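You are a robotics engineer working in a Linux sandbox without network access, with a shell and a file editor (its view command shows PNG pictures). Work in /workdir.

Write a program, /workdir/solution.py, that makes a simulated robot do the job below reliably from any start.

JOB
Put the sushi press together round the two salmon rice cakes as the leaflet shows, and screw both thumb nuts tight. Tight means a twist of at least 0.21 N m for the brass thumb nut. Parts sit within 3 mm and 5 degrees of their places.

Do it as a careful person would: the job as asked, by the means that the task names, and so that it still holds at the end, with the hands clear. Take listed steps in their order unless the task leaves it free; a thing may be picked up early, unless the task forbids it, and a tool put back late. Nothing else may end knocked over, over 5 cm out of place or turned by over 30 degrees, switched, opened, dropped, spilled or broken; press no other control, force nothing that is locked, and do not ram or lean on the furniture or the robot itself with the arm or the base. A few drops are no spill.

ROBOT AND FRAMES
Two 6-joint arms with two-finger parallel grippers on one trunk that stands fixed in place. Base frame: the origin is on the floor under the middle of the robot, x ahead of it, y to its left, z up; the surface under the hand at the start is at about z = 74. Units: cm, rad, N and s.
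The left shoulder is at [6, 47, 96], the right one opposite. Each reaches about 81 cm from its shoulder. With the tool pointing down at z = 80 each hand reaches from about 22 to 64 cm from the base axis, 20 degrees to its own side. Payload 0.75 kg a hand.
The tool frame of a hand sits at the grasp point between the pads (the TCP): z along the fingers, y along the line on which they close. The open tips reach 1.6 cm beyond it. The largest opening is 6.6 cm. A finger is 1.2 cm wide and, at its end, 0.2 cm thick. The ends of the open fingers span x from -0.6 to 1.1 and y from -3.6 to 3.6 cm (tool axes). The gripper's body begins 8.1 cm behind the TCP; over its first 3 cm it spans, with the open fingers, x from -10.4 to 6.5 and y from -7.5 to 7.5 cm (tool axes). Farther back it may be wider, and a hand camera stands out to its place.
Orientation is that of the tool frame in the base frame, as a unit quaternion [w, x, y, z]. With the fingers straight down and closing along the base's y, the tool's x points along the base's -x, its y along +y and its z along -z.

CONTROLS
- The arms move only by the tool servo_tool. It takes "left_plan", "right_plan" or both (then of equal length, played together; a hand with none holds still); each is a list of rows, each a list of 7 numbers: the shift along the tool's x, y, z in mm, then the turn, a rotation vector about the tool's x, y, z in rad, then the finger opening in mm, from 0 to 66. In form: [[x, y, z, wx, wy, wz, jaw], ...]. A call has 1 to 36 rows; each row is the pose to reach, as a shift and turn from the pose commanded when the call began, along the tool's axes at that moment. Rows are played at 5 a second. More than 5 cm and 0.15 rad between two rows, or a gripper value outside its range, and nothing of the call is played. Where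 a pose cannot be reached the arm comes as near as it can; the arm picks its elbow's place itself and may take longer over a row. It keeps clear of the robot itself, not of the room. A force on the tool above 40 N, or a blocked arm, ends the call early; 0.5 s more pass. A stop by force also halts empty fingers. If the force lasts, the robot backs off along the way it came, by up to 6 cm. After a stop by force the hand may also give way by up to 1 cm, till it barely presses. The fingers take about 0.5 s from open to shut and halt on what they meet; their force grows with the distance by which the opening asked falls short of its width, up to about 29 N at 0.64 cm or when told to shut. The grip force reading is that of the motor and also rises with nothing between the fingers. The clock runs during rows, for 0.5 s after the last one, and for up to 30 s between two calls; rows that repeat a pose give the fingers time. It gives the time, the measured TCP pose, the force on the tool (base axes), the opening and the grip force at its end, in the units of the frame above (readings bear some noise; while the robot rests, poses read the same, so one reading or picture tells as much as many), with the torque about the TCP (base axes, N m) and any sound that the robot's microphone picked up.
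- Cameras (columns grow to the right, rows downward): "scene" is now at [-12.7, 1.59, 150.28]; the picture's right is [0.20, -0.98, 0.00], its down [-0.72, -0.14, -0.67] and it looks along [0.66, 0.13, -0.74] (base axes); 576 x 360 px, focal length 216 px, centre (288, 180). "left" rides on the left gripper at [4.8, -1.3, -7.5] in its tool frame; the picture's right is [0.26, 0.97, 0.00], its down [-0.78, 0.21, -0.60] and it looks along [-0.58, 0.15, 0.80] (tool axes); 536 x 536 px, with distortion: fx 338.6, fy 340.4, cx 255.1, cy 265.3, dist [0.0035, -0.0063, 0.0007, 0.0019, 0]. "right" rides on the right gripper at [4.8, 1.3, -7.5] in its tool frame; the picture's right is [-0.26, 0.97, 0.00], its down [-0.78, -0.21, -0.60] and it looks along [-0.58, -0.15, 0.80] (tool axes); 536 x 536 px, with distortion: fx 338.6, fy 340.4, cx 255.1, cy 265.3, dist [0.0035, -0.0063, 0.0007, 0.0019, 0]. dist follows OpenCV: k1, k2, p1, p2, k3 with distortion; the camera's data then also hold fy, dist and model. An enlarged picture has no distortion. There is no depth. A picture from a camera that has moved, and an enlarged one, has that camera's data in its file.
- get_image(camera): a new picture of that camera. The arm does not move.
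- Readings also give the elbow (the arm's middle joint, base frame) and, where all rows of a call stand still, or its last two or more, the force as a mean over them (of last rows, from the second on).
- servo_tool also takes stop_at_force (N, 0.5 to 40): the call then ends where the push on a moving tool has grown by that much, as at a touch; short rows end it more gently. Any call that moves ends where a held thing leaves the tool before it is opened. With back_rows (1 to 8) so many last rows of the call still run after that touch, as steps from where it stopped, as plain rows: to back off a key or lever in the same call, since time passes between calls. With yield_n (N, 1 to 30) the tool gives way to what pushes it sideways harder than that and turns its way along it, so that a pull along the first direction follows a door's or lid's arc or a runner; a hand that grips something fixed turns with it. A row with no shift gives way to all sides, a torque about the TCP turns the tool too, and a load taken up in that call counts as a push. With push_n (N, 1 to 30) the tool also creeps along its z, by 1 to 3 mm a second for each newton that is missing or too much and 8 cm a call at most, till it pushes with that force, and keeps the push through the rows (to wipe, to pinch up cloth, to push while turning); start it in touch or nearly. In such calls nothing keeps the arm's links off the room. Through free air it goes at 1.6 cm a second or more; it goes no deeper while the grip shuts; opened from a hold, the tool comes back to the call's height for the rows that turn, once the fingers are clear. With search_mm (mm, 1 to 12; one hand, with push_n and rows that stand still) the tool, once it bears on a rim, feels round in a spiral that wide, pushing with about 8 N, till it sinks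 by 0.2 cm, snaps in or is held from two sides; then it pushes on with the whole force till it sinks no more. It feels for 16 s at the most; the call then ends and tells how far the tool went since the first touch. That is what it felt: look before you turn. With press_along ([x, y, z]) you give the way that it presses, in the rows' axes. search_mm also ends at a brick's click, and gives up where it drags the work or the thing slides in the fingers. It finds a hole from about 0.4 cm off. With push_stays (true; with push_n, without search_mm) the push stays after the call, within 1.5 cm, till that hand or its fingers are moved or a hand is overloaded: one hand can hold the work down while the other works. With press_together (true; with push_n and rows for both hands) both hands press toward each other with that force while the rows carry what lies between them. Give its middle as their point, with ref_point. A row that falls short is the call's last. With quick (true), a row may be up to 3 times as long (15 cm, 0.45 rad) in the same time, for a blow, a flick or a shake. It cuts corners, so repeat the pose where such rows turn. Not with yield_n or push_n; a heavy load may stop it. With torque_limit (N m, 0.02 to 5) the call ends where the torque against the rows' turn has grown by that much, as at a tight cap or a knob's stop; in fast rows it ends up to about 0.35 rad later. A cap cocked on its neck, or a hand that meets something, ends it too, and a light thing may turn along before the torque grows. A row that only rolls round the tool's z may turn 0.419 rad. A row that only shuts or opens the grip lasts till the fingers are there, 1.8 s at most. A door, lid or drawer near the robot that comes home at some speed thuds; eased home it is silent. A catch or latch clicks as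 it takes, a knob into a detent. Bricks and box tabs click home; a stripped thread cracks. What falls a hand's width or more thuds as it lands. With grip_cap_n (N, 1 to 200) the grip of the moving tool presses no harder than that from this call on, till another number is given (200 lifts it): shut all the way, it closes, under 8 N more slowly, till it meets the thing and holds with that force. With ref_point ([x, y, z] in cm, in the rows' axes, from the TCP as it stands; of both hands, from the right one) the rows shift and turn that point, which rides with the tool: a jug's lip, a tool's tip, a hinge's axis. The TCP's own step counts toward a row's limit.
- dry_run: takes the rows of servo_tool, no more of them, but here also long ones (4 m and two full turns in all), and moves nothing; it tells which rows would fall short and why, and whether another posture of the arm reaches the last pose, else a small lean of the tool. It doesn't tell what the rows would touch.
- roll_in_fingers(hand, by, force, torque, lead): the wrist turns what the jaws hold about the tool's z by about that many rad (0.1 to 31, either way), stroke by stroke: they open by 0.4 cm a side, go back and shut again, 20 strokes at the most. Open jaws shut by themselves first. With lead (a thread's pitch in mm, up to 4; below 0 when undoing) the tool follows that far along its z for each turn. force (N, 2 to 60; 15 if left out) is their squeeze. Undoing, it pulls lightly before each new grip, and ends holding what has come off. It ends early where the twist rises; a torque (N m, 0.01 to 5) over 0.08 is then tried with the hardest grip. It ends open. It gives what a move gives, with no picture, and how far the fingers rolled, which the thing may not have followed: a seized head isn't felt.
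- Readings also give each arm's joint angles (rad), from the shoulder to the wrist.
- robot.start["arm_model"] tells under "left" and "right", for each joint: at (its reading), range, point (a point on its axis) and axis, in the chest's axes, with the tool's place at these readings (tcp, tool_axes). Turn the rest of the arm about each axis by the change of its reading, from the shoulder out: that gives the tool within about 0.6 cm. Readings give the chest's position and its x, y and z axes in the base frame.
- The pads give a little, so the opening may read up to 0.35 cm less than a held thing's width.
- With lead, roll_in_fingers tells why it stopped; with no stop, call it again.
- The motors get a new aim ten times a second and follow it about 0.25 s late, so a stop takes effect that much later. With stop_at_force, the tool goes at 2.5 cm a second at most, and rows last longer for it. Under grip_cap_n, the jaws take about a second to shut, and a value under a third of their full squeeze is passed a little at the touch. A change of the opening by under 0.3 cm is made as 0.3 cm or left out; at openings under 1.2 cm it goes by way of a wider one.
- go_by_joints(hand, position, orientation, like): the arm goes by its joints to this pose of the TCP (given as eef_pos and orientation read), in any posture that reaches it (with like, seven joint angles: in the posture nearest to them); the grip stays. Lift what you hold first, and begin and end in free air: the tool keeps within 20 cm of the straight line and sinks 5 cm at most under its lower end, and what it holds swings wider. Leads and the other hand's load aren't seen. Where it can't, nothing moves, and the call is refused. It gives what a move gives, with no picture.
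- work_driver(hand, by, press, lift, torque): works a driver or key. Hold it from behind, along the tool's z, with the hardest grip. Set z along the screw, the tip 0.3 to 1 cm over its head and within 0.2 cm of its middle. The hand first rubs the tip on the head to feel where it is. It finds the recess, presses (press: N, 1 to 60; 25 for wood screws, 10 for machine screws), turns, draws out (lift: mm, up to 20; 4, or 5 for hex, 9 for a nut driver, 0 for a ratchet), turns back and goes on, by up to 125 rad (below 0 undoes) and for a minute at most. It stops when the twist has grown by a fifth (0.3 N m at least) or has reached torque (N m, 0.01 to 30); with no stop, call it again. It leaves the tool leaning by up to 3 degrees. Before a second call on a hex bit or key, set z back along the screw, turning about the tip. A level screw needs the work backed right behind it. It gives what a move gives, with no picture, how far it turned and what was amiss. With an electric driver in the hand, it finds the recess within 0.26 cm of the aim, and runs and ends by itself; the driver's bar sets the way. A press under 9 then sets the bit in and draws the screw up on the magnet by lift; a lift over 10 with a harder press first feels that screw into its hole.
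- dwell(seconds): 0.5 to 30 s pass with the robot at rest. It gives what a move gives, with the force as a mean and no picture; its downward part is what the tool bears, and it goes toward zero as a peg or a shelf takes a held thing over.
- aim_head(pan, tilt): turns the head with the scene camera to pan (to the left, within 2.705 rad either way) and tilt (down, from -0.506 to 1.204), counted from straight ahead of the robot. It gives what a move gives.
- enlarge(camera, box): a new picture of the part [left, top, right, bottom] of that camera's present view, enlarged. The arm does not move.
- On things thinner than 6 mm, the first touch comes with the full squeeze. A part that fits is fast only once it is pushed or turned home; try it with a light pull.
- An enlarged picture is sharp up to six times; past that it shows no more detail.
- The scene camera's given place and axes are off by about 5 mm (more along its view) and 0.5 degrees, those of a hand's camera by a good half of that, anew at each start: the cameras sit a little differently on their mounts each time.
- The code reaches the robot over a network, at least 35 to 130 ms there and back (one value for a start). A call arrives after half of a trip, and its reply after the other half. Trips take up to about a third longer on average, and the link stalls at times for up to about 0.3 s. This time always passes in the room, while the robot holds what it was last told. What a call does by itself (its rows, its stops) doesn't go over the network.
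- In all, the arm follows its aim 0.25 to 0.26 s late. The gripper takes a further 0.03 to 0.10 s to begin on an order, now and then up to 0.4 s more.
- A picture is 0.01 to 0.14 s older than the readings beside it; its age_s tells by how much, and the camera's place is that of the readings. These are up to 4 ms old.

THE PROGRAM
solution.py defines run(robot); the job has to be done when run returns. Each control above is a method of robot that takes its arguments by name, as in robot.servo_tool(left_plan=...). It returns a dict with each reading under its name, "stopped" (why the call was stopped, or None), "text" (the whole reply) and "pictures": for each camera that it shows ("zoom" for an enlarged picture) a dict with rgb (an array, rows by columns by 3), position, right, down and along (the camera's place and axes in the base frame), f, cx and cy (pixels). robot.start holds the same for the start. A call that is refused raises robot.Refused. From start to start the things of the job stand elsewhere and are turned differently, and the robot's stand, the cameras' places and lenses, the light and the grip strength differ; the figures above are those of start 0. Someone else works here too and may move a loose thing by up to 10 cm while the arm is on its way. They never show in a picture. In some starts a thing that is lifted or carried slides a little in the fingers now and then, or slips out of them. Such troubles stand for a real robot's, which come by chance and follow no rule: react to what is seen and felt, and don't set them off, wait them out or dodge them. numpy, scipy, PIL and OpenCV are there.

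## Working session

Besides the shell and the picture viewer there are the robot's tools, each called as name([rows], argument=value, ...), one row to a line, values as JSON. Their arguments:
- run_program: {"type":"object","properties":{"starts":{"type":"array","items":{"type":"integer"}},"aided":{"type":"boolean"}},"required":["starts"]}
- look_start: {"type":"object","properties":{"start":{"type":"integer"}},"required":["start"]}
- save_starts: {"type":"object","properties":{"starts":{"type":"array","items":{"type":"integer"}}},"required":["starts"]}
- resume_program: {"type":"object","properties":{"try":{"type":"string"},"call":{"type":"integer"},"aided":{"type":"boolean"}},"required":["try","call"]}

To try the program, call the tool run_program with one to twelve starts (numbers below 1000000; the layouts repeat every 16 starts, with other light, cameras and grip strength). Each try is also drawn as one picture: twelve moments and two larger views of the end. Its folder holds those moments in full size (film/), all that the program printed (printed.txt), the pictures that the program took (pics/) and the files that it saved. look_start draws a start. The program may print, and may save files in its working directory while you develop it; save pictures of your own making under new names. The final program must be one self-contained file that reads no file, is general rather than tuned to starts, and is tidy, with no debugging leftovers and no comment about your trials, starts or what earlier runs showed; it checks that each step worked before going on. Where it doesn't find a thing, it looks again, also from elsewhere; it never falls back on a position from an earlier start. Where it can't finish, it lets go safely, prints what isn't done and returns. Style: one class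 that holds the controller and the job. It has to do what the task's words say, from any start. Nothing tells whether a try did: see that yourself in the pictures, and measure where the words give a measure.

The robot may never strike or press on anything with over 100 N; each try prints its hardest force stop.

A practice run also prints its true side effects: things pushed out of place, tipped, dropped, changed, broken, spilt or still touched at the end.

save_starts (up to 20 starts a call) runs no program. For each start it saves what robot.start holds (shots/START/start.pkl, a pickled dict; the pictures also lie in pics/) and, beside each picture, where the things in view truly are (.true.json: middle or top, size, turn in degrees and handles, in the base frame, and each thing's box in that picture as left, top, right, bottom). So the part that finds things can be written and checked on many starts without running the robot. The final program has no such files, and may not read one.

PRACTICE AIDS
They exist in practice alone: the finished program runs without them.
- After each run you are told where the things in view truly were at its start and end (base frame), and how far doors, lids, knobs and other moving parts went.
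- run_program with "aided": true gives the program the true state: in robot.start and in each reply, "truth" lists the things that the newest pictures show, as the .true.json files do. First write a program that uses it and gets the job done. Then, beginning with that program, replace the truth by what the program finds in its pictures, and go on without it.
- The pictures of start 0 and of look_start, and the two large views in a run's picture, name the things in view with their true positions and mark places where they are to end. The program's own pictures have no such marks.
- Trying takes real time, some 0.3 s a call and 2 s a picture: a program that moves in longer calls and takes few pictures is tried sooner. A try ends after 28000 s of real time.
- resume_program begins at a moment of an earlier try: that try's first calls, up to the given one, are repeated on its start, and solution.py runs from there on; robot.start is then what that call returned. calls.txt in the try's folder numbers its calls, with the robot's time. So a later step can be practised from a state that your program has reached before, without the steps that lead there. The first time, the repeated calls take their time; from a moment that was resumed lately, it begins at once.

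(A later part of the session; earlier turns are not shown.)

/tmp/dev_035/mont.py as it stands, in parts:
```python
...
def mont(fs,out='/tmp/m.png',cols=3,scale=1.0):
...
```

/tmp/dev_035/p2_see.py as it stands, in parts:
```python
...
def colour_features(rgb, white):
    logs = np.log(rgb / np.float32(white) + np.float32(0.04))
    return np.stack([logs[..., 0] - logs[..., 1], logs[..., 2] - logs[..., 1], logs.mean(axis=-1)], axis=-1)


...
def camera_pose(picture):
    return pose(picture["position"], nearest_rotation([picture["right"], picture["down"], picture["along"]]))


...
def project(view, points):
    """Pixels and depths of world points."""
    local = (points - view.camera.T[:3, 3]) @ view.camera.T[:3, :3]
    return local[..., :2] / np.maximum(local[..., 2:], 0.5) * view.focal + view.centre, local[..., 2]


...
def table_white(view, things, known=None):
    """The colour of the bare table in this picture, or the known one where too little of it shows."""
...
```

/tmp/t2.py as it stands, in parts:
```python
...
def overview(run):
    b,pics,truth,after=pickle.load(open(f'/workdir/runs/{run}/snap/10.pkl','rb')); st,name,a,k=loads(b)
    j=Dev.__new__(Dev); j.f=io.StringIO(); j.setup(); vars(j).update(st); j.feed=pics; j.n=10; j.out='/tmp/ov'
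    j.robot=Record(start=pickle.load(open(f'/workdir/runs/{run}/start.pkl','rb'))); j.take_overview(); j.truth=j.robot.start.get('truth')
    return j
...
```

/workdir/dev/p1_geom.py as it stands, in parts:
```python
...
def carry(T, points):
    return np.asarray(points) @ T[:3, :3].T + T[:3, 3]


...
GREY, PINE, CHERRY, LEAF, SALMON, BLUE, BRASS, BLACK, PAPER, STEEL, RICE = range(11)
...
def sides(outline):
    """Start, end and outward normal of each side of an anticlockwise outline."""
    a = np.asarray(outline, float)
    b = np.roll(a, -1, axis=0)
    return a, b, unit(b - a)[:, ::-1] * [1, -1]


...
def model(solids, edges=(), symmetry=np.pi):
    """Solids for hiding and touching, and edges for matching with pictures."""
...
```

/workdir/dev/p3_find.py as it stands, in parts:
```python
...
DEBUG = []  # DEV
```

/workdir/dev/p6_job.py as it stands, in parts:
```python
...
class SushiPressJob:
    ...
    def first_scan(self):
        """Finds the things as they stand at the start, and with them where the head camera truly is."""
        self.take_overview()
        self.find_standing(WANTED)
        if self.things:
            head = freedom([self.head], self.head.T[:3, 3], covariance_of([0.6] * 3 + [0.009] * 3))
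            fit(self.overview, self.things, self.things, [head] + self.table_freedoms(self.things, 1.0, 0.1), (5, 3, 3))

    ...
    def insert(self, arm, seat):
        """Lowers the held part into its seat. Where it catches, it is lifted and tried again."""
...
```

```bash
cd /workdir; cat dev/p2_see.py
```

```text
from p1_geom import *  # DEV
# ---------------------------------------------------------------- pictures

# For each colour: mean, spread and correlations of log(R/G), log(B/G) and log brightness, against the table's grey.
COLOURS = [
    (GREY, (0.0, 0.0, -0.1), (0.03, 0.03, 0.25), (-0.5, 0.0, 0.0)),
    (PINE, (0.14, -0.21, 0.0), (0.035, 0.048, 0.35), (-0.6, -0.25, 0.4)),
    (CHERRY, (0.36, -0.24, -0.5), (0.055, 0.055, 0.32), (-0.65, 0.05, 0.25)),
    (LEAF, (-0.38, -0.6, -0.38), (0.07, 0.09, 0.25), (0.6, 0.2, 0.2)),
    (SALMON, (0.47, -0.34, 0.04), (0.11, 0.11, 0.18), (-0.88, -0.6, 0.55)),
    (SALMON, (0.58, -0.43, -0.75), (0.055, 0.06, 0.28), (-0.6, 0.3, 0.2)),
    (BLUE, (-0.15, 0.27, -0.62), (0.06, 0.06, 0.28), (-0.8, 0.3, -0.25)),
    (BRASS, (0.17, -0.52, -0.38), (0.04, 0.1, 0.33), (-0.5, 0.2, 0.1)),
    (BLACK, (0.01, 0.0, -1.2), (0.05, 0.045, 0.27), (-0.4, 0.0, 0.0)),
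    (PAPER, (0.03, -0.01, 0.38), (0.03, 0.03, 0.11), (-0.5, 0.0, 0.0)),
]
# The colours in which each material may show.
LOOKS = {m: [m] for m in range(STEEL)} | {GREY: [GREY, PAPER], STEEL: [GREY, PAPER, BLACK], RICE: [GREY, PAPER]}


def colour_features(rgb, white):
    logs = np.log(rgb / np.float32(white) + np.float32(0.04))
    return np.stack([logs[..., 0] - logs[..., 1], logs[..., 2] - logs[..., 1], logs.mean(axis=-1)], axis=-1)


def colour_odds(rgb, white):
    """How well each pixel suits each material, from 0 to 1."""
    features = np.ascontiguousarray(colour_features(rgb, white).reshape(-1, 3).T)
    odds = np.zeros((STEEL, features.shape[1]), np.float32)
    for colour, mean, spread, (a, b, c) in COLOURS:
        covariance = np.outer(spread, spread) * [[1, a, b], [a, 1, c], [b, c, 1]]
        whiten = np.linalg.inv(np.linalg.cholesky(covariance)).astype(np.float32)
        off = whiten @ (features - np.float32(mean)[:, None])
        odds[colour] += np.linalg.det(whiten) * (1 + np.sum(off * off, axis=0) / 8) ** -5.5
    odds /= odds.sum(axis=0) + 1e-5
    return np.array([odds[LOOKS[m]].sum(axis=0) for m in range(len(LOOKS))]).reshape(-1, *rgb.shape[:2])


def nearest_rotation(columns):
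    u, _, vt = np.linalg.svd(np.array(columns).T)
    return u @ vt


def camera_pose(picture):
    return pose(picture["position"], nearest_rotation([picture["right"], picture["down"], picture["along"]]))


def new_view(picture, camera):
    """A picture freed of distortion. camera.T is where it is believed to have been taken from."""
    K = np.array([[picture["f"], 0, picture["cx"]], [0, picture.get("fy", picture["f"]), picture["cy"]], [0, 0, 1]])
    rgb = picture["rgb"].astype(np.float32)
    if np.any(picture.get("dist", 0)):
        maps = cv2.initUndistortRectifyMap(K, np.array(picture["dist"], float), None, K, rgb.shape[1::-1], cv2.CV_32FC1)
        rgb = cv2.remap(rgb, *maps, cv2.INTER_LINEAR, borderMode=cv2.BORDER_REPLICATE)
    return Record(camera=camera, focal=np.diag(K)[:2], centre=K[:2, 2] - 0.5, size=np.array(rgb.shape[1::-1]),
                  rgb=cv2.GaussianBlur(rgb, (0, 0), 0.7), odds=None)


def project(view, points):
    """Pixels and depths of world points."""
    local = (points - view.camera.T[:3, 3]) @ view.camera.T[:3, :3]
    return local[..., :2] / np.maximum(local[..., 2:], 0.5) * view.focal + view.centre, local[..., 2]


def rays(view, pixels):
    local = (np.asarray(pixels, float) - view.centre) / view.focal
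    return np.concatenate([local, np.ones_like(local[..., :1])], axis=-1) @ view.camera.T[:3, :3].T


def on_level(view, pixels, z):
    eye, way = view.camera.T[:3, 3], rays(view, pixels)
    return eye + way * ((z - eye[2]) / np.minimum(way[..., 2:], -1e-3))


def in_picture(view, pixels, margin=0):
    return np.all((pixels >= margin) & (pixels <= view.size - 1 - margin), axis=-1)


def odds_at(view, material, pixels):
    at = np.clip(np.rint(pixels), 0, view.size - 1).astype(int)
    return view.odds[material, at[..., 1], at[..., 0]]


def table_white(view, things, known=None):
    """The colour of the bare table in this picture, or the known one where too little of it shows."""
    grid = np.stack(np.meshgrid(np.arange(4, view.size[0], 12), np.arange(4, view.size[1], 12)), axis=-1).reshape(-1, 2)
    spots = on_level(view, grid, TABLE_Z)
    bare = (spots[:, 0] > TABLE_FRONT + 2) & (spots[:, 0] < 80) & (np.abs(spots[:, 1]) < 55)
    bare &= np.isinf(first_hit(view.camera.T[:3, 3], spots, things)[0])
    seen = view.rgb[grid[bare, 1], grid[bare, 0]]
    if known is None:
        known = np.median(seen[seen.sum(axis=1) > 0.6 * np.percentile(seen.sum(axis=1), 75)], axis=0)
    white = known
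    for tolerance in (0.15, 0.08):
        features = colour_features(seen, white)
        like = (np.abs(features[:, :2]).max(axis=1) < tolerance) & (features[:, 2] > -0.5)
        if like.sum() < 60:
            return known
        white = np.median(seen[like], axis=0)
    return white


def first_hit(eye, targets, things, inset=0.0):
    """Where each ray from eye through a target first meets a thing (1 is the target), and the material there.

    The things count as smaller by inset, which may differ from thing to thing (rows) and from ray to ray.
    """
    nearest, material = np.full(len(targets), np.inf), np.full(len(targets), GREY)
    ways = unit(targets - eye)
    for thing, shrink in zip(things, np.broadcast_to(inset, (len(things), len(targets)))):
        shape, middle = thing.model, middle_of(thing) - eye
        near = np.flatnonzero(middle @ middle - (ways @ middle) ** 2 < shape.reach ** 2)
        if not len(near):
            continue
        planes = shape.planes[:, :max(len(s.planes) for s in shape.solids)]
        rate = planes[..., :3] @ ((targets[near] - eye) @ thing.T[:3, :3]).T
        rate[np.abs(rate) < 1e-9] = 1e-9
        cross = ((planes[..., 3] - planes[..., :3] @ carry(inverse(thing.T), eye))[..., None] - shrink[near]) / rate
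        enter, leave = np.where(rate < 0, cross, -np.inf).max(axis=1), np.where(rate > 0, cross, np.inf).min(axis=1)
        enter[(enter >= leave) | (enter < 0.05)] = np.inf
        which, reach = enter.argmin(axis=0), enter.min(axis=0)
        closer = reach < nearest[near]
        nearest[near[closer]], material[near[closer]] = reach[closer], shape.materials[which[closer]]
    return nearest, material


def dot(a, b):
    return np.einsum("ij,ij->i", a, b)


def visible_edges(view, subjects, things, spacing=5.0):
    """Points on the edges of the subjects that should show, with the materials inside and outside of them."""
    def joined(key, convert=lambda thing, values: values):
        return np.concatenate([convert(thing, getattr(thing.model, key)) for thing in subjects])

    eye = view.camera.T[:3, 3]
    owner = np.repeat(np.arange(len(subjects)), [len(thing.model.point) for thing in subjects])
    point = joined("point", lambda thing, values: carry(thing.T, values))
    pixel, depth = project(view, point)
    ahead = (depth > 2) & in_picture(view, pixel, -20)
    owner, point = owner[ahead], point[ahead]
    tangent, n1, n2 = (joined(key, lambda thing, values: values @ thing.T[:3, :3].T)[ahead] for key in ("tangent", "n1", "n2"))
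    radius, kind, material, beyond, span = (joined(key)[ahead] for key in ("radius", "kind", "material", "beyond", "span"))
    sight = unit(eye - point)
    face1, face2, bend = dot(n1, sight), dot(n2, sight), dot(n1, n2)
    corner, mark, barrel = (kind == k for k in (CORNER, MARK, BARREL))
    crease = corner & (face1 > 0) & (face2 > 0)
    across = unit(np.cross(tangent, sight))
    lit = np.where((n1[:, 2] > n2[:, 2])[:, None], n2 - n1, n1 - n2)
    outward = np.where(mark[:, None], n2, np.where(crease[:, None], lit, n1 + n2))
    across *= np.where(barrel | (dot(across, outward) > 0), 1, -1)[:, None]
    point = point - (corner * radius / (1 + bend + 1e-6))[:, None] * (n1 + n2)
    point += radius[:, None] * np.where(crease[:, None], unit(n1 + n2), across)
    pixel, depth = project(view, point)
    run = project(view, point + tangent * span[:, None])[0] - pixel
    shown = barrel | (mark & (face1 > 0.15)) | (corner & (np.maximum(face1, face2) > 0))
    shown &= ~crease | ((np.minimum(face1, face2) > 0.15) & (bend < 0.5) & (material != BLACK))
    shown &= in_picture(view, pixel, 4)
    passed = np.floor(np.cumsum(np.linalg.norm(run, axis=1) * shown) / spacing)
    keep = np.flatnonzero(shown & (np.diff(passed, prepend=-1) > 0))
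    own = np.array([[thing is subject for subject in subjects] for thing in things])[:, owner[keep]]
    keep = keep[first_hit(eye, point[keep], things, np.where(own, 0.06, -0.2))[0] > 1 - 0.1 / depth[keep]]
    normal = unit(run[keep])[:, ::-1] * [1, -1]
    normal *= np.sign(dot(normal, project(view, point[keep] + 0.05 * across[keep])[0] - pixel[keep]))[:, None]
    inside, outside = material[keep], first_hit(eye, eye + rays(view, pixel[keep] + 3 * normal), things)[1]
    outside = np.where(mark[keep], beyond[keep], np.where(crease[keep], inside, outside))
    step = np.where(mark[keep] & (inside == outside), 1, 0) - (crease & (np.abs(n1[:, 2] - n2[:, 2]) > 0.7))[keep]
    return Record(view=view, owner=owner[keep], point=point[keep], pixel=pixel[keep], normal=normal, inside=inside,
                  outside=outside, step=step, outline=(inside != outside) & (outside != BLACK) & (inside < STEEL),
                  crosswise=np.abs(joined("tangent")[ahead][keep, 0]) < 0.5)


def match_edges(edges, reach):
    """Gives each edge point the likeliest edge in the picture along its normal, and a weight for it."""
    view, steps = edges.view, np.arange(-reach - 4, reach + 5)
    line = (edges.pixel[:, None] + steps[:, None] * edges.normal[:, None]).astype(np.float32)
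    colour = np.sqrt(cv2.remap(view.rgb, line[..., 0], line[..., 1], cv2.INTER_LINEAR, borderMode=cv2.BORDER_REPLICATE))
    slope = colour[:, 4:-2] - colour[:, 2:-4]
    brighter = slope.sum(axis=2) * edges.step[:, None]
    strength = np.where(edges.step[:, None] != 0, np.maximum(brighter, 0) / 3 ** 0.5, np.linalg.norm(slope, axis=2))
    own, other = odds_at(view, edges.inside[:, None], line), odds_at(view, edges.outside[:, None], line)
    black = odds_at(view, BLACK, line) * ~np.isin(edges.inside, (STEEL, BLACK))[:, None]
    hole = (edges.step > 0)[:, None]
    own = np.where(hole, own + black, own)
    plain = ((edges.outside != edges.inside) & (edges.inside < STEEL))[:, None]
    other = np.where(plain, np.maximum(other, 0.5 * (1 - own) - 0.2 * black), other)
    suits = (own[:, :-8] + own[:, 1:-7] + own[:, 2:-6]) * (other[:, 6:-2] + other[:, 7:-1] + other[:, 8:]) / 9
    before, peak, after = strength[:, :-2], strength[:, 1:-1], strength[:, 2:]
    quality = (peak >= before) * (peak > after) * peak ** 2 / (peak ** 2 + 0.6 ** 2) * suits
    quality *= in_picture(view, line[:, 4:-4], 2) & (edges.outside != BLACK)[:, None]
    best = np.argmax(quality * np.sqrt(peak) * np.exp(-0.5 * (steps[4:-4] / (0.7 * reach)) ** 2), axis=1)
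    at = (np.arange(len(best)), best)
    fraction = 0.5 * (before[at] - after[at]) / np.minimum(before[at] - 2 * peak[at] + after[at], -1e-6)
    edges.found = edges.pixel + (best - reach + np.clip(fraction, -0.5, 0.5))[:, None] * edges.normal
    edges.weight = np.where(quality[at] > 0.1, quality[at], 0) * np.where(edges.inside == edges.outside, 0.5, 1.0)
    edges.hidden = (black[:, reach:reach + 9].max(axis=1) > 0.6) & ~hole[:, 0]


# ---------------------------------------------------------------- fitting models to pictures

def among(item, items):
    return any(item is other for other in items)


def without(items, *unwanted):
    return [item for item in items if not among(item, unwanted)]


def place(things, poses):
    for thing, T in zip(things, poses):
        thing.T = T


def covariance_of(spread, axes=np.eye(3)):
    both = np.kron(np.eye(2), axes)
    return both @ np.diag(np.square(spread) + 1e-10) @ both.T


def on_table(shift, swing):
    return covariance_of([shift, shift, 0, 0, 0, swing])


def freedom(bodies, pivot, covariance):
    """Lets cameras and things move as one, about a pivot, by about as much as the covariance says."""
    return Record(bodies=bodies, pivot=np.array(pivot), covariance=covariance, total=np.zeros(6))


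def use_freedom(free, step):
    for body in free.bodies:
        body.T = nudged(body.T, step, free.pivot + free.total[:3])
    free.total = free.total + step


def pixel_gain(edges, subjects, free, directions):
    """How far each edge point moves along a direction in the picture for each of a freedom's six steps."""
    view = edges.view
    pixel, depth = project(view, edges.point)
    gain = np.c_[directions * view.focal, -dot(directions, pixel - view.centre)] / depth[:, None] @ view.camera.T[:3, :3].T
    sign = np.array([among(thing, free.bodies) for thing in subjects], float)[edges.owner] - among(view.camera, free.bodies)
    return sign[:, None] * np.c_[gain, np.cross(edges.point - free.pivot - free.total[:3], gain)]


def align_coarsely(views, subjects, things, free):
    """Searches one freedom for the step that lays the outlines best on their colours."""
    parts = []
    for view in views:
        edges = visible_edges(view, subjects, things, 9.0)
        gain = np.stack([pixel_gain(edges, subjects, free, np.tile(axis, (len(edges.point), 1))) for axis in np.eye(2)], axis=1)
        use = np.flatnonzero(edges.outline & gain.any(axis=(1, 2)))
        use = use[::1 + len(use) // 100]
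        parts.append((view, edges.inside[use], edges.pixel[use], edges.normal[use], gain[use].reshape(-1, 6)))
    root, dice = np.linalg.cholesky(free.covariance), np.random.default_rng(0)
    best = np.zeros((1, 6))
    for scale, band in ((1.3, 7), (0.5, 5), (0.2, 4), (0.08, 3)):
        draws = np.r_[best, np.repeat(best, 600 // len(best), axis=0) + scale * dice.standard_normal((600, 6))]
        score = -0.5 * np.sum(draws ** 2, axis=1)
        for view, inside, pixel, normal, gain in parts:
            at = pixel + (draws @ root.T @ gain.T).reshape(len(draws), -1, 2)
            contrast = odds_at(view, inside, at - band * normal) - odds_at(view, inside, at + band * normal)
            score += np.sum(contrast * in_picture(view, at), axis=1)
        best = draws[np.argsort(-score)[:6]]
    use_freedom(free, root @ best[0])


def rate_support(subjects, matches):
    """Gives each subject .seen, the number of its outline points that should show, and .support, the share found.

    The crosswise edges are also counted alone, since the long ones still match when a thing has shifted lengthwise.
    """
    counts = np.zeros((4, len(subjects)))
    for edges in matches:
        good = (edges.weight > 0.1) & (np.abs(edges.miss) < edges.noise)
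        for row, (among_them, chosen) in zip(counts, product((True, edges.crosswise), (good, good | ~edges.hidden))):
            row += np.bincount(edges.owner, edges.outline & among_them & chosen, len(subjects))
    for thing, (found, expected, found_across, expected_across) in zip(subjects, counts.T):
        thing.seen, thing.support = expected, min(found / max(expected, 1), (found_across + 2) / (expected_across + 2) + 0.25)
        thing.counts = (found, expected, found_across, expected_across)  # DEV


def fit(views, subjects, things, freedoms, reaches=(9, 6, 4, 3)):
    """Uses the freedoms to lay the subjects' edges on those in the pictures."""
    stiffness = np.zeros((6 * len(freedoms),) * 2)
    for i, free in enumerate(freedoms):
        stiffness[6 * i:6 * i + 6, 6 * i:6 * i + 6] = np.linalg.inv(free.covariance)
    for reach in reaches:
        matches = [edges for edges in (visible_edges(view, subjects, things, 5.0 if reach < 6 else 8.0) for view in views)
                   if len(edges.point)]
        for edges in matches:
            match_edges(edges, reach)
            edges.gain = np.hstack([pixel_gain(edges, subjects, free, edges.normal) for free in freedoms])
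            edges.noise = np.hypot(1.5, 0.06 * edges.view.focal[0] / project(edges.view, edges.point)[1])
            edges.miss = edges.offset = dot(edges.found - edges.pixel, edges.normal)
        for scale in (0.6, 0.45, 0.35, 0.25):
            normal, pull = stiffness.copy(), -stiffness @ np.concatenate([free.total for free in freedoms])
            for edges in matches:
                tolerance = np.maximum(scale * reach, 0.6 * edges.noise)
                weighted = edges.gain.T * (edges.weight / (1 + (edges.miss / tolerance) ** 2) ** 2 / edges.noise ** 2)
                normal, pull = normal + weighted @ edges.gain, pull + weighted @ edges.offset
            step = np.linalg.solve(normal, pull)
            for edges in matches:
                edges.miss = edges.offset - edges.gain @ step
        for i, free in enumerate(freedoms):
            use_freedom(free, step[6 * i:6 * i + 6])
    remaining = np.linalg.inv(normal)
    for i, free in enumerate(freedoms):
        free.remaining = remaining[6 * i:6 * i + 6, 6 * i:6 * i + 6]
    rate_support(subjects, matches)
    return matches


def track(views, group, things, pivot, covariance):
    """Finds things that move as one near their poses, searching farther where the first doesn't show there.

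    Gives a freedom for a last fit.
    """
    start, tried = [thing.T for thing in group], []
    for scale in (0, 1, 3):
        place(group, start)
        free = freedom(group, pivot, covariance * max(scale, 1) ** 2)
        if scale:
            align_coarsely(views, group, things, free)
        fit(views, group, things, [free], (9, 6, 4))
        tried.append((group[0].support - 0.04 * scale, [thing.T for thing in group], free))
        if group[0].support > 0.85:
            break
    _, poses, free = max(tried, key=lambda entry: entry[0])
    place(group, poses)
    return free
```

```bash
cd /workdir; cat dev/p3_find.py
```

```text
from p2_see import *  # DEV
# ---------------------------------------------------------------- finding things

WANTED = {"leaflet": 1, "base": 1, "bar": 1, "cake": 2, "platter": 1, "block": 2, "long board": 2, "short board": 3, "nut": 2}
BYSTANDERS = ("leaflet", "platter")
PLATTER_TOP = 0.8
# The parts in the leaflet's order, each with the tilts (degrees about its x axis) at which it can lie still.
RESTS = {"long board": (0, 90, 180), "cake": (0, 90, 180), "short board": (0, 90, 180), "block": (0, 90, 118, 180),
         "bar": (0, 90), "nut": (0, 90, 180)}


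def resting_pose(name, tilt=0, level=0.0, pitch=0):
    """The pose of a tilted thing with its middle over the origin and its lowest point this high above the table."""
    shape, R = MODELS[name], turn(Y * np.radians(pitch)) @ turn(X * np.radians(tilt))
    middle = R @ shape.middle
    return pose((-middle[0], -middle[1], TABLE_Z + level - np.min(shape.skin @ R[2])), R)


def silhouette(view, things, corner=(0, 0), size=None):
    """The material that the things show in each pixel of a window, and -1 elsewhere."""
    picture, solids = np.full(tuple(view.size if size is None else size)[::-1], -1, np.int16), []
    for thing in things:
        nearer = thing.T[:3, 2] * np.sign((view.camera.T[:3, 3] - middle_of(thing)) @ thing.T[:3, 2])
        for solid in thing.model.solids:
            corners = carry(thing.T, solid.corners)
            solids.append((np.max(corners @ nearer), corners, solid.material))
    for _, corners, material in sorted(solids, key=lambda solid: solid[0]):
        outline = cv2.convexHull(np.rint((project(view, corners)[0] - corner) * 16).astype(np.int32))
        cv2.fillConvexPoly(picture, outline, int(material), cv2.LINE_8, 4)
    return picture


def on_work_area(points):
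    return (points[..., 0] > TABLE_FRONT) & (points[..., 0] < TABLE_BACK - 5) & (np.abs(points[..., 1]) < TABLE_SIDE)


def reduced(view, factor):
    odds = view.odds[:, factor // 2::factor, factor // 2::factor]
    return Record(camera=view.camera, focal=view.focal / factor, centre=(view.centre - factor // 2) / factor,
                  size=np.array(odds.shape[:0:-1]), odds=odds)


def likely_places(view, name, rests, known, count, most_cells=40):
    """Poses of a thing, resting in one of the given ways, whose silhouettes suit the colours that known things leave over.

    The printed leaflet and the table's surroundings may show any colour, so they count neither for nor against a pose.
    """
    shape, margin = MODELS[name], 200
    view = reduced(view, 1 + int(shape.reach / 8))
    colours = [m for m in dict.fromkeys(shape.materials) if m < STEEL]
    ground = on_level(view, np.dstack(np.meshgrid(*map(np.arange, view.size))), TABLE_Z)
    surroundings = np.any(np.abs(ground[..., :2]) > (TABLE_BACK, TABLE_SIDE), axis=-1)
    covered = np.where(surroundings, PAPER, silhouette(view, known))
    spare = {m: view.odds[m] * (1 - cv2.dilate(np.uint8(np.isin(covered, (m, PAPER))), np.ones((3, 3), np.uint8)))
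             for m in colours}
    seeds = np.argwhere(spare[CHERRY if CHERRY in colours else colours[0]] > 0.6)[:, ::-1]
    inner = {m: np.pad(np.maximum(spare[m], np.float32(0.4) * (covered >= 0)), margin) for m in colours}
    outer, cell, places = np.pad(sum(spare.values()), margin), max(8.0, 0.8 * shape.reach), []
    for rest in rests:
        level = carry(rest, shape.middle)[2]
        spots = on_level(view, seeds, level)
        cells, sizes = np.unique(np.rint(spots[on_work_area(spots), :2] / cell), axis=0, return_counts=True)
        yaws = np.arange(0, (shape.symmetry if abs(rest[2, 2]) > 0.99 else 2 * np.pi) + 1e-3, min(0.2, 0.9 / shape.reach))
        for x, y in cells[[i for i in np.argsort(-sizes)[:most_cells] if sizes[i] > 8]] * cell:
            centre, depth = project(view, np.array([x, y, level]))
            half, slack = (int(size * view.focal[0] / max(depth, 1)) + 4 for size in (shape.reach, 0.55 * cell))
            corner = np.rint(centre).astype(int) - half
            left, top = corner - slack + margin
            window = np.s_[top:top + 2 * (half + slack) + 1, left:left + 2 * (half + slack) + 1]
            if min(left, top) < 0 or outer[window].shape != (2 * (half + slack) + 1,) * 2:
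                continue
            for yaw in yaws:
                T = flat_pose(x, y, yaw, 0) @ rest
                drawn = silhouette(view, [new_thing(name, T)], corner, (2 * half + 1,) * 2)
                rim = np.float32(cv2.dilate(np.uint8(drawn >= 0), np.ones((7, 7), np.uint8)) & (drawn < 0))
                score = sum(cv2.matchTemplate(inner[m][window], np.float32(drawn == m), cv2.TM_CCORR) for m in colours)
                score /= max(1, np.isin(drawn, colours).sum())
                score -= 0.5 * cv2.matchTemplate(outer[window], rim, cv2.TM_CCORR) / max(1, rim.sum())
                _, best, _, at = cv2.minMaxLoc(score)
                spot = on_level(view, centre + at - slack, level)
                if best > 0.3 and on_work_area(spot):
                    places.append((best, shifted(T, spot - (x, y, level))))
    chosen, fixed = [], bulk(known) if known else None
    for _, T in sorted(places, key=lambda place: -place[0]):
        if len(chosen) < count and all(mismatch(shape, T, other) > 1.5 for other in chosen) and can_lie(name, T, fixed, 0.9):
            chosen.append(T)
    return chosen


def like_poses(shape, T):
    """The poses in which a thing looks the same as at T."""
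    return [T @ flat_pose(0, 0, yaw, 0) for yaw in np.arange(0, 6.2, shape.symmetry or np.pi / 12)]


def nearest_like(shape, goal, T):
    """Of the poses that look like the goal, the one nearest to T."""
    R = goal[:3, :3].T @ T[:3, :3]
    yaw = np.arctan2(R[1, 0] - R[0, 1], R[0, 0] + R[1, 1])
    return goal @ flat_pose(0, 0, yaw - wrap(yaw, shape.symmetry) if shape.symmetry else yaw, 0)


def mismatch(shape, T, goal):
    """How far the farthest point of a thing at T is from where it would be at the goal."""
    return np.linalg.norm(carry(T, shape.skin) - carry(nearest_like(shape, goal, T), shape.skin), axis=1).max()


def colour_share(view, thing, known):
    """How well the pixels in which the thing should show suit its colours. Those that known things explain count less."""
    rows, columns = np.nonzero(silhouette(view, [thing])[::2, ::2] >= 0)
    pixels, eye = 2 * np.c_[columns, rows], view.camera.T[:3, 3]
    targets = eye + rays(view, pixels)
    (reach, material), (behind, background) = first_hit(eye, targets, [thing], 0.08), first_hit(eye, targets, known)
    coloured = np.isfinite(reach) & (material < STEEL)
    suits = np.minimum(1.5 * odds_at(view, material, pixels), np.where(background == material, 0.4, 1))
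    return suits[coloured & (reach < behind)].sum() / max(np.sum(coloured & (reach < behind)), 0.35 * coloured.sum(), 1)


def can_lie(name, T, fixed, slack):
    """Tells whether a thing at T would touch the table or the fixed bulk, and be inside of neither."""
    body, lifts = bulk([new_thing(name, T)]), (0, PLATTER_TOP / 2 * (name != "platter"))
    gap = 0 if fixed is None else min(gap_between(body, pose(Z * lift), fixed, 2) for lift in lifts)
    return -slack < gap < slack + PLATTER_TOP * (name == "cake")


def best_match(name, places, views, known, covariance, trusted=False):
    """Fits a thing to the views from each of the places. Gives the best one, whose .merit runs from 0 to 1."""
    tried, fixed = [new_thing(name, np.eye(4))], bulk(known) if known else None
    for T in places:
        thing = new_thing(name, T)
        fit(views, [thing], known + [thing], [freedom([thing], middle_of(thing), covariance)], (11, 8, 5, 3))
        if thing.seen > 10 and (can_lie(name, thing.T, fixed, 0.35) or (trusted and mismatch(thing.model, thing.T, T) < 0.9)):
            thing.merit = thing.support * colour_share(views[0], thing, known)
            tried.append(thing)
    DEBUG.append((name, [(round(float(t.merit), 2), round(np.degrees(tilt_of(t.T)))) for t in sorted(tried[1:], key=lambda t: -t.merit)[:4]]))  # DEV
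    return max(tried, key=lambda thing: thing.merit)


def find(name, rests, views, known):
    """The likeliest thing of this kind besides the known ones. The first view is searched, and all are used for fitting."""
    return best_match(name, likely_places(views[0], name, rests, known, 4 * len(rests)), views, known, on_table(1.0, 0.2))


def find_anyhow(name, views, known, hints):
    """Like find, for a part that may be at one of the hinted poses, or lie in any way on the table or on other things."""
    rests = [resting_pose(name, tilt) for tilt in RESTS.get(name, [0])] + [resting_pose(name, 0, PLATTER_TOP)] * (name == "cake")
    anyhow = covariance_of([0.7, 0.7, 0.4, 0.15, 0.15, 0.2])
    best = max(find(name, rests, views, known), best_match(name, hints, views, known, anyhow / 4, trusted=True),
               key=lambda thing: thing.merit)
    if best.merit > 0.75 or name not in RESTS:
        return best
    rests = [resting_pose(name, *way) for way in product(range(0, max(RESTS[name]) + 1, 30), (0.4, 2.2, 4.0, 5.5, 6.7, 9.1, 11.2),
                                                         (-20, 0, 20) if name.endswith("board") else [0])]
    askew = best_match(name, likely_places(views[0], name, rests, known, 30, 3), views, known, anyhow)
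    return askew if askew.merit > best.merit + 0.05 else best


DEBUG = []  # DEV
```

```bash
cd /workdir; cat dev/mont.py; P=runs/036_start300/pics; dev/py dev/mont.py 2 1.0 $P/008_zoom.png $P/009_zoom.png $P/010_zoom.png $P/011_zoom.png; cat $P/008_zoom.json
```

```text
import sys,glob
from PIL import Image, ImageDraw
def mont(fs,out='/tmp/m.png',cols=3,scale=1.0):
    ims=[Image.open(f).convert('RGB') if isinstance(f,str) else Image.fromarray(f) for f in fs]
    if scale!=1: ims=[i.resize((int(i.width*scale),int(i.height*scale)),Image.LANCZOS) for i in ims]
    w=max(i.width for i in ims); h=max(i.height for i in ims)
    W=Image.new('RGB',(w*min(cols,len(ims)),h*((len(ims)+cols-1)//cols)))
    for k,i in enumerate(ims):
        if isinstance(fs[k],str): ImageDraw.Draw(i).text((3,3),fs[k].split('/')[-1],fill=(255,255,0))
        W.paste(i,((k%cols)*w,(k//cols)*h))
    W.save(out)
if __name__=='__main__':
    mont(sys.argv[3:],cols=int(sys.argv[1]),scale=float(sys.argv[2]))
{"position": [-12.73, 0.64, 150.04], "right": [0.0806, -0.9967, 0.0], "down": [-0.7559, -0.0612, -0.6518], "along": [0.6497, 0.0526, -0.7584], "f": 378.6, "cx": 295.6, "cy": 169.0, "age_s": 0.033}
```

View /tmp/m.png

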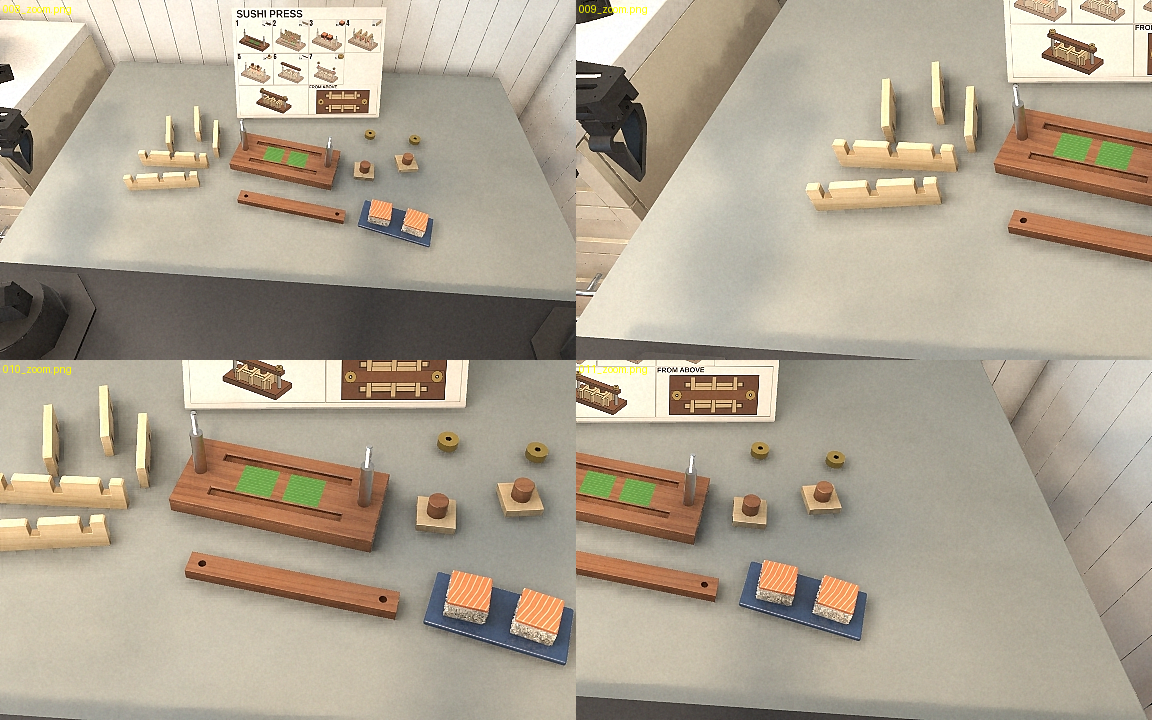

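```bash
cd /workdir; cat > dev/t_first.py <<'EOF'
"""replays the first scan of plain runs from their pics:  t_first.py RUNDIR..."""
import sys,json,glob,pickle,io,os
sys.path.insert(0,'/workdir/dev')
import p3_find, p6_job, dbg
from p6_job import *
np.set_printoptions(linewidth=200,precision=2,suppress=True)
def load(f):
    p=json.load(open(f[:-4]+'.json')); p['rgb']=cv2.imread(f)[...,::-1].copy(); return p
class J(SushiPressJob):
    def __init__(s,run):
        s.dir=f'/workdir/runs/{run}/pics'
        s.robot=Record(start={'pictures':{n:load(f'{s.dir}/000_{n}.png') for n in('scene','left','right')}})
        s.head=Record(T=camera_pose(load(f'{s.dir}/005_scene.png')),white=None); s.things=[]; s.next=8
    def call(s,c,**k):
        s.next+=1; return {'pictures':{'zoom':load(f'{s.dir}/{s.next-1:03d}_zoom.png')}}
PAL=np.array([(128,128,128),(255,230,120),(150,60,20),(0,200,0),(255,120,90),(0,0,255),(150,150,0),(0,0,0),(255,255,255)]+[(255,0,255)]*4)
def label(v):
    o=v.odds[:STEEL].copy(); o[GREY]-=o[PAPER]
    names={GREY:(128,128,128),PINE:(255,230,120),CHERRY:(150,60,20),LEAF:(0,200,0),SALMON:(255,120,90),BLUE:(0,0,255),BRASS:(150,150,0),BLACK:(0,0,0),PAPER:(255,255,255)}
    return np.uint8(np.clip(sum(o[m][...,None]*np.array(c) for m,c in names.items()),0,255))
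if __name__=='__main__':
    for run in sys.argv[1:]:
        j=J(run); p3_find.DEBUG.clear(); j.first_scan()
        print(run,'white',j.head.white,'n',len(j.things),' '.join(f'{t.name[:2]}{t.merit:.2f}/{t.support:.2f}' for t in j.things))
        print('   missing',[d for d in p3_find.DEBUG if not d[1] or d[1][0][0]<0.5])
        if len(sys.argv)==2:
            from mont import mont
            mont([label(v) for v in j.overview],cols=2)
EOF
dev/py dev/t_first.py 036_start300
```

```text
036_start300 white [172.35 166.72 151.37] n 13 le0.67/0.87 ba0.91/0.99 ba0.99/1.00 ca0.83/0.94 ca0.80/0.89 pl0.95/1.00 bl0.92/0.98 bl0.91/0.89 lo0.69/0.77 lo0.54/0.62 sh0.62/0.95 nu0.97/0.97 nu0.93/0.97
   missing [('short board', [(0.45, 0), (0.44, 0)])]
```

View /tmp/m.png

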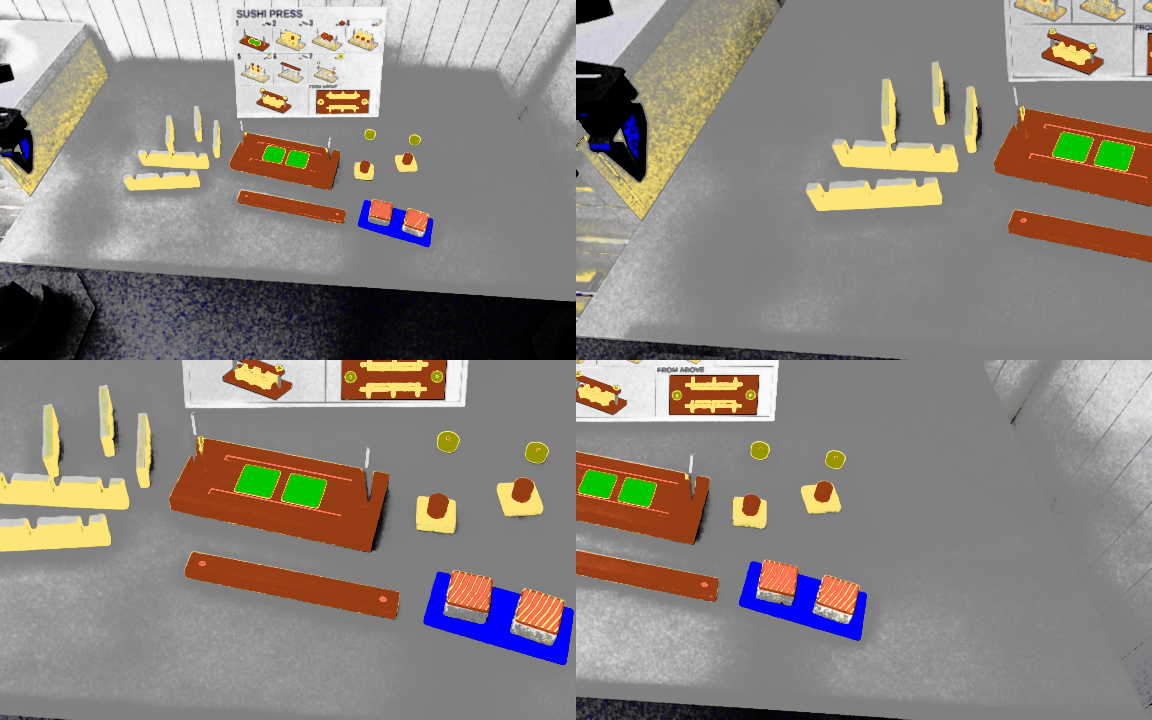

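```bash
cd /workdir; cat > /tmp/px.py <<'EOF'
import sys; sys.path.insert(0,'/workdir/dev')
from t_first import *
for n in range(300,312):
    j=J(f'036_start{n}'); j.first_scan(); v=j.overview[1]; w=table_white(v,j.things,j.head.white)
    tops=[];sides=[]
    for t in j.things:
        if t.name=='long board':
            for x in np.r_[np.linspace(-4.5,-1.5,8),np.linspace(1.5,4.5,8)]:
                top=t.model.skin[:,2].max()
                tops.append(project(v,carry(t.T,np.array([x,0,top])))[0])
                s=np.sign((v.camera.T[:3,3]-t.T[:3,3])@t.T[:3,1])
                sides.append(project(v,carry(t.T,np.array([x,0.5*s,top-2.5])))[0])
    g=lambda p:np.median(v.rgb[np.rint(p)[:,1].astype(int),np.rint(p)[:,0].astype(int)],axis=0)
    tp,sd=g(np.array(tops)),g(np.array(sides))
    lf=[t for t in j.things if t.name=='leaflet']
    pp=np.percentile(j.overview[0].rgb[20:100,240:380].reshape(-1,3),75,axis=0)
    print(n,len(j.things),'white',w.round(),'top',tp.round(),colour_features(tp,w),'side',sd.round(),colour_features(sd,w),'paper',pp.round(),colour_features(pp,w),' min merit %.2f'%min(t.merit for t in j.things if 'board' in t.name))
EOF
dev/py /tmp/px.py; ls shots | wc -l; ls shots | tr '\n' ' '; cat dev/t_col.py | head -60
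```

```text
300 13 white [198. 191. 172.] top [255. 254. 214.] [-0.04 -0.07  0.28] side [227. 188. 138.] [ 0.14 -0.2   0.01] paper [254. 250. 231.] [-0.02  0.02  0.3 ]  min merit 0.54
301 15 white [147. 150. 144.] top [240. 212. 167.] [ 0.14 -0.19  0.36] side [151. 129.  94.] [ 0.17 -0.26 -0.14] paper [203. 199. 189.] [ 0.04 -0.01  0.32]  min merit 0.87
302 15 white [131. 130. 109.] top [212. 182. 127.] [ 0.14 -0.18  0.35] side [145. 122.  80.] [ 0.17 -0.24 -0.05] paper [190. 182. 157.] [0.03 0.03 0.38]  min merit 0.84
303 15 white [131. 129. 118.] top [209. 179. 135.] [ 0.13 -0.19  0.34] side [135. 113.  81.] [ 0.15 -0.23 -0.11] paper [182. 172. 159.] [0.04 0.01 0.33]  min merit 0.86
36
0 1 10 11 12 1208 123217 13 14 15 2 200 201 202 203 204 205 206 207 2209 3 31218 3210 4 4211 5 55212 6 66213 7 719 777214 8 888215 9 999216 import sys,glob,pickle
from devjob import *
F={}
for r in ('025_start1','025_start2','025_start4','024_start0'):
    ns=sorted(int(f.split('/')[-1][:-4]) for f in glob.glob(f'/workdir/runs/{r}/snap/*.pkl'))
    for n in [n for n in ns if 150<n<700][::3]:
        b=pickle.load(open(f'/workdir/runs/{r}/snap/{n}.pkl','rb'))[0]; st,name,a,k=loads(b)
        if name!='look' or not k.get('helpers'): continue
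        j=replay(r,n,True); views,ms,fr=j.last_fit
        whites=[j.arms[[x.name for x in j.arms].index(a[0].name)].white, j.other([x for x in j.arms if x.name==a[0].name][0]).white, j.head.white]
        for e in ms:
            w=whites[[v is e.view for v in views].index(True)]
            p=np.clip(np.rint(e.pixel-4*e.normal),0,e.view.size-1).astype(int)
            f=colour_features(e.view.rgb[p[:,1],p[:,0]],w); o=odds_at(e.view,e.inside,p)
            for m in (SALMON,PINE,BRASS,CHERRY):
                u=(e.inside==m)&e.outline&~e.hidden; F.setdefault(m,[]).append(np.c_[f[u],o[u]])
for m,v in F.items():
    v=np.concatenate(v); print('material',m,len(v))
    for lo,hi in((-3,-1.2),(-1.2,-.9),(-.9,-.6),(-.6,-.3),(-.3,0),(0,1)):
        u=v[(v[:,2]>lo)&(v[:,2]<=hi)]
        if len(u)>10: print('  ',lo,hi,len(u),'med',np.median(u,0),'p10',np.percentile(u,10,axis=0)[:2],'p90',np.percentile(u,90,axis=0)[:2],'ok',(u[:,3]>.4).mean().round(2))Traceback (most recent call last):
  File "/tmp/px.py", line 4, in <module>
    j=J(f'036_start{n}'); j.first_scan(); v=j.overview[1]; w=table_white(v,j.things,j.head.white)
  File "/workdir/dev/t_first.py", line 13, in __init__
    s.head=Record(T=camera_pose(load(f'{s.dir}/005_scene.png')),white=None); s.things=[]; s.next=8
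                                ~~~~^^^^^^^^^^^^^^^^^^^^^^^^^^
  File "/workdir/dev/t_first.py", line 8, in load
    p=json.load(open(f[:-4]+'.json')); p['rgb']=cv2.imread(f)[...,::-1].copy(); return p
                ~~~~^^^^^^^^^^^^^^^^
FileNotFoundError: [Errno 2] No such file or directory: '/workdir/runs/036_start304/pics/005_scene.json'
```

```bash
cd /workdir; for n in 301 304 305 311; do ls runs/036_start$n/pics | grep png | head -12 | tr '\n' ' '; echo; done; ls shots/200; ls shots/200/pics; cat shots/200/pics/000_scene.true.json | head -c 900; du -sh runs; df -h /workdir | tail -1; nproc
```

```text
000_left.png 000_right.png 000_scene.png 005_scene.png 006_left.png 007_right.png 008_zoom.png 009_zoom.png 010_zoom.png 011_zoom.png 014_left.png 016_left.png 
000_left.png 000_right.png 000_scene.png 004_scene.png 005_left.png 006_right.png 007_zoom.png 008_zoom.png 009_zoom.png 010_zoom.png 013_left.png 015_left.png 
000_left.png 000_right.png 000_scene.png 005_scene.png 006_left.png 007_right.png 008_zoom.png 009_zoom.png 010_zoom.png 011_zoom.png 014_left.png 016_left.png 
000_left.png 000_right.png 000_scene.png 005_scene.png 006_left.png 007_right.png 008_zoom.png 009_zoom.png 010_zoom.png 011_zoom.png 014_left.png 016_left.png 
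pics
start.pkl
000_left.json
000_left.png
000_left.true.json
000_right.json
000_right.png
000_right.true.json
000_scene.json
000_scene.png
000_scene.true.json
{"time_s": 0.0, "things": [{"name": "sushi press base", "centre": [56.8, 5.6, 80.3], "size": [27.0, 12.0, 12.6], "yaw": -101.0, "tilt": 0, "foot_top_z": [74.0, 86.6], "box": [265, 161, 332, 197]}, {"name": "long slotted board", "centre": [41.9, 31.6, 76.4], "size": [17.6, 1.2, 4.8], "yaw": -58.0, "tilt": 0, "foot_top_z": [74.0, 78.8], "box": [208, 184, 253, 207]}, {"name": "salmon rice cake", "centre": [35.0, -7.0, 76.4], "size": [4.7, 4.7, 3.2], "yaw": -93.0, "tilt": 0, "foot_top_z": [74.8, 78.0], "box": [319, 213, 334, 229]}, {"name": "pressing block", "centre": [46.0, -18.2, 75.8], "size": [5.0, 5.0, 3.6], "yaw": -89.0, "tilt": 0, "foot_top_z": [74.0, 77.6], "box": [347, 197, 361, 210]}, {"name": "long slotted board", "centre": [50.9, 33.8, 76.4], "size": [17.6, 1.2, 4.8], "yaw": -83.0, "tilt": 0, "foot_top_z": [74.0, 78.8], "box": [211, 174, 254, 183]}, {"name": "salmon rice cake", "20G	runs
/dev/vda        252G   22G   60G  27% /
2
```

save_starts(starts=[400,401,402,403,404,405,406,407,408,409,410,411,412,413,414,415,416,417,418,419])

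```text
shots/400: start.pkl, pics/000_scene.true.json, pics/000_right.true.json, pics/000_left.true.json
shots/401: start.pkl, pics/000_scene.true.json, pics/000_right.true.json, pics/000_left.true.json
shots/402: start.pkl, pics/000_scene.true.json, pics/000_right.true.json, pics/000_left.true.json
shots/403: start.pkl, pics/000_scene.true.json, pics/000_right.true.json, pics/000_left.true.json
shots/404: start.pkl, pics/000_scene.true.json, pics/000_right.true.json, pics/000_left.true.json
shots/405: start.pkl, pics/000_scene.true.json, pics/000_right.true.json, pics/000_left.true.json
shots/406: start.pkl, pics/000_scene.true.json, pics/000_right.true.json, pics/000_left.true.json
shots/407: start.pkl, pics/000_scene.true.json, pics/000_right.true.json, pics/000_left.true.json
shots/408: start.pkl, pics/000_scene.true.json, pics/000_right.true.json, pics/000_left.true.json
shots/409: start.pkl, pics/000_scene.true.json, pics/000_right.true.json, pics/000_left.true.json
shots/410: start.pkl, pics/000_scene.true.json, pics/000_right.true.json, pics/000_left.true.json
shots/411: start.pkl, pics/000_scene.true.json, pics/000_right.true.json, pics/000_left.true.json
shots/412: start.pkl, pics/000_scene.true.json, pics/000_right.true.json, pics/000_left.true.json
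shots/413: start.pkl, pics/000_scene.true.json, pics/000_right.true.json, pics/000_left.true.json
shots/414: start.pkl, pics/000_scene.true.json, pics/000_right.true.json, pics/000_left.true.json
shots/415: start.pkl, pics/000_scene.true.json, pics/000_right.true.json, pics/000_left.true.json
shots/416: start.pkl, pics/000_scene.true.json, pics/000_right.true.json, pics/000_left.true.json
shots/417: start.pkl, pics/000_scene.true.json, pics/000_right.true.json, pics/000_left.true.json
shots/418: start.pkl, pics/000_scene.true.json, pics/000_right.true.json, pics/000_left.true.json
shots/419: start.pkl, pics/000_scene.true.json, pics/000_right.true.json, pics/000_left.true.json
```

save_starts(starts=[420,421,422,423,424,425,426,427,428,429,430,431,432,433,434,435,436,437,438,439])

```text
shots/420: start.pkl, pics/000_scene.true.json, pics/000_right.true.json, pics/000_left.true.json
shots/421: start.pkl, pics/000_scene.true.json, pics/000_right.true.json, pics/000_left.true.json
shots/422: start.pkl, pics/000_scene.true.json, pics/000_right.true.json, pics/000_left.true.json
shots/423: start.pkl, pics/000_scene.true.json, pics/000_right.true.json, pics/000_left.true.json
shots/424: start.pkl, pics/000_scene.true.json, pics/000_right.true.json, pics/000_left.true.json
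shots/425: start.pkl, pics/000_scene.true.json, pics/000_right.true.json, pics/000_left.true.json
shots/426: start.pkl, pics/000_scene.true.json, pics/000_right.true.json, pics/000_left.true.json
shots/427: start.pkl, pics/000_scene.true.json, pics/000_right.true.json, pics/000_left.true.json
shots/428: start.pkl, pics/000_scene.true.json, pics/000_right.true.json, pics/000_left.true.json
shots/429: start.pkl, pics/000_scene.true.json, pics/000_right.true.json, pics/000_left.true.json
shots/430: start.pkl, pics/000_scene.true.json, pics/000_right.true.json, pics/000_left.true.json
shots/431: start.pkl, pics/000_scene.true.json, pics/000_right.true.json, pics/000_left.true.json
shots/432: start.pkl, pics/000_scene.true.json, pics/000_right.true.json, pics/000_left.true.json
shots/433: start.pkl, pics/000_scene.true.json, pics/000_right.true.json, pics/000_left.true.json
shots/434: start.pkl, pics/000_scene.true.json, pics/000_right.true.json, pics/000_left.true.json
shots/435: start.pkl, pics/000_scene.true.json, pics/000_right.true.json, pics/000_left.true.json
shots/436: start.pkl, pics/000_scene.true.json, pics/000_right.true.json, pics/000_left.true.json
shots/437: start.pkl, pics/000_scene.true.json, pics/000_right.true.json, pics/000_left.true.json
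shots/438: start.pkl, pics/000_scene.true.json, pics/000_right.true.json, pics/000_left.true.json
shots/439: start.pkl, pics/000_scene.true.json, pics/000_right.true.json, pics/000_left.true.json
```

save_starts(starts=[440,441,442,443,444,445,446,447,448,449,450,451,452,453,454,455,456,457,458,459])

```text
shots/440: start.pkl, pics/000_scene.true.json, pics/000_right.true.json, pics/000_left.true.json
shots/441: start.pkl, pics/000_scene.true.json, pics/000_right.true.json, pics/000_left.true.json
shots/442: start.pkl, pics/000_scene.true.json, pics/000_right.true.json, pics/000_left.true.json
shots/443: start.pkl, pics/000_scene.true.json, pics/000_right.true.json, pics/000_left.true.json
shots/444: start.pkl, pics/000_scene.true.json, pics/000_right.true.json, pics/000_left.true.json
shots/445: start.pkl, pics/000_scene.true.json, pics/000_right.true.json, pics/000_left.true.json
shots/446: start.pkl, pics/000_scene.true.json, pics/000_right.true.json, pics/000_left.true.json
shots/447: start.pkl, pics/000_scene.true.json, pics/000_right.true.json, pics/000_left.true.json
shots/448: start.pkl, pics/000_scene.true.json, pics/000_right.true.json, pics/000_left.true.json
shots/449: start.pkl, pics/000_scene.true.json, pics/000_right.true.json, pics/000_left.true.json
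shots/450: start.pkl, pics/000_scene.true.json, pics/000_right.true.json, pics/000_left.true.json
shots/451: start.pkl, pics/000_scene.true.json, pics/000_right.true.json, pics/000_left.true.json
shots/452: start.pkl, pics/000_scene.true.json, pics/000_right.true.json, pics/000_left.true.json
shots/453: start.pkl, pics/000_scene.true.json, pics/000_right.true.json, pics/000_left.true.json
shots/454: start.pkl, pics/000_scene.true.json, pics/000_right.true.json, pics/000_left.true.json
shots/455: start.pkl, pics/000_scene.true.json, pics/000_right.true.json, pics/000_left.true.json
shots/456: start.pkl, pics/000_scene.true.json, pics/000_right.true.json, pics/000_left.true.json
shots/457: start.pkl, pics/000_scene.true.json, pics/000_right.true.json, pics/000_left.true.json
shots/458: start.pkl, pics/000_scene.true.json, pics/000_right.true.json, pics/000_left.true.json
shots/459: start.pkl, pics/000_scene.true.json, pics/000_right.true.json, pics/000_left.true.json
```

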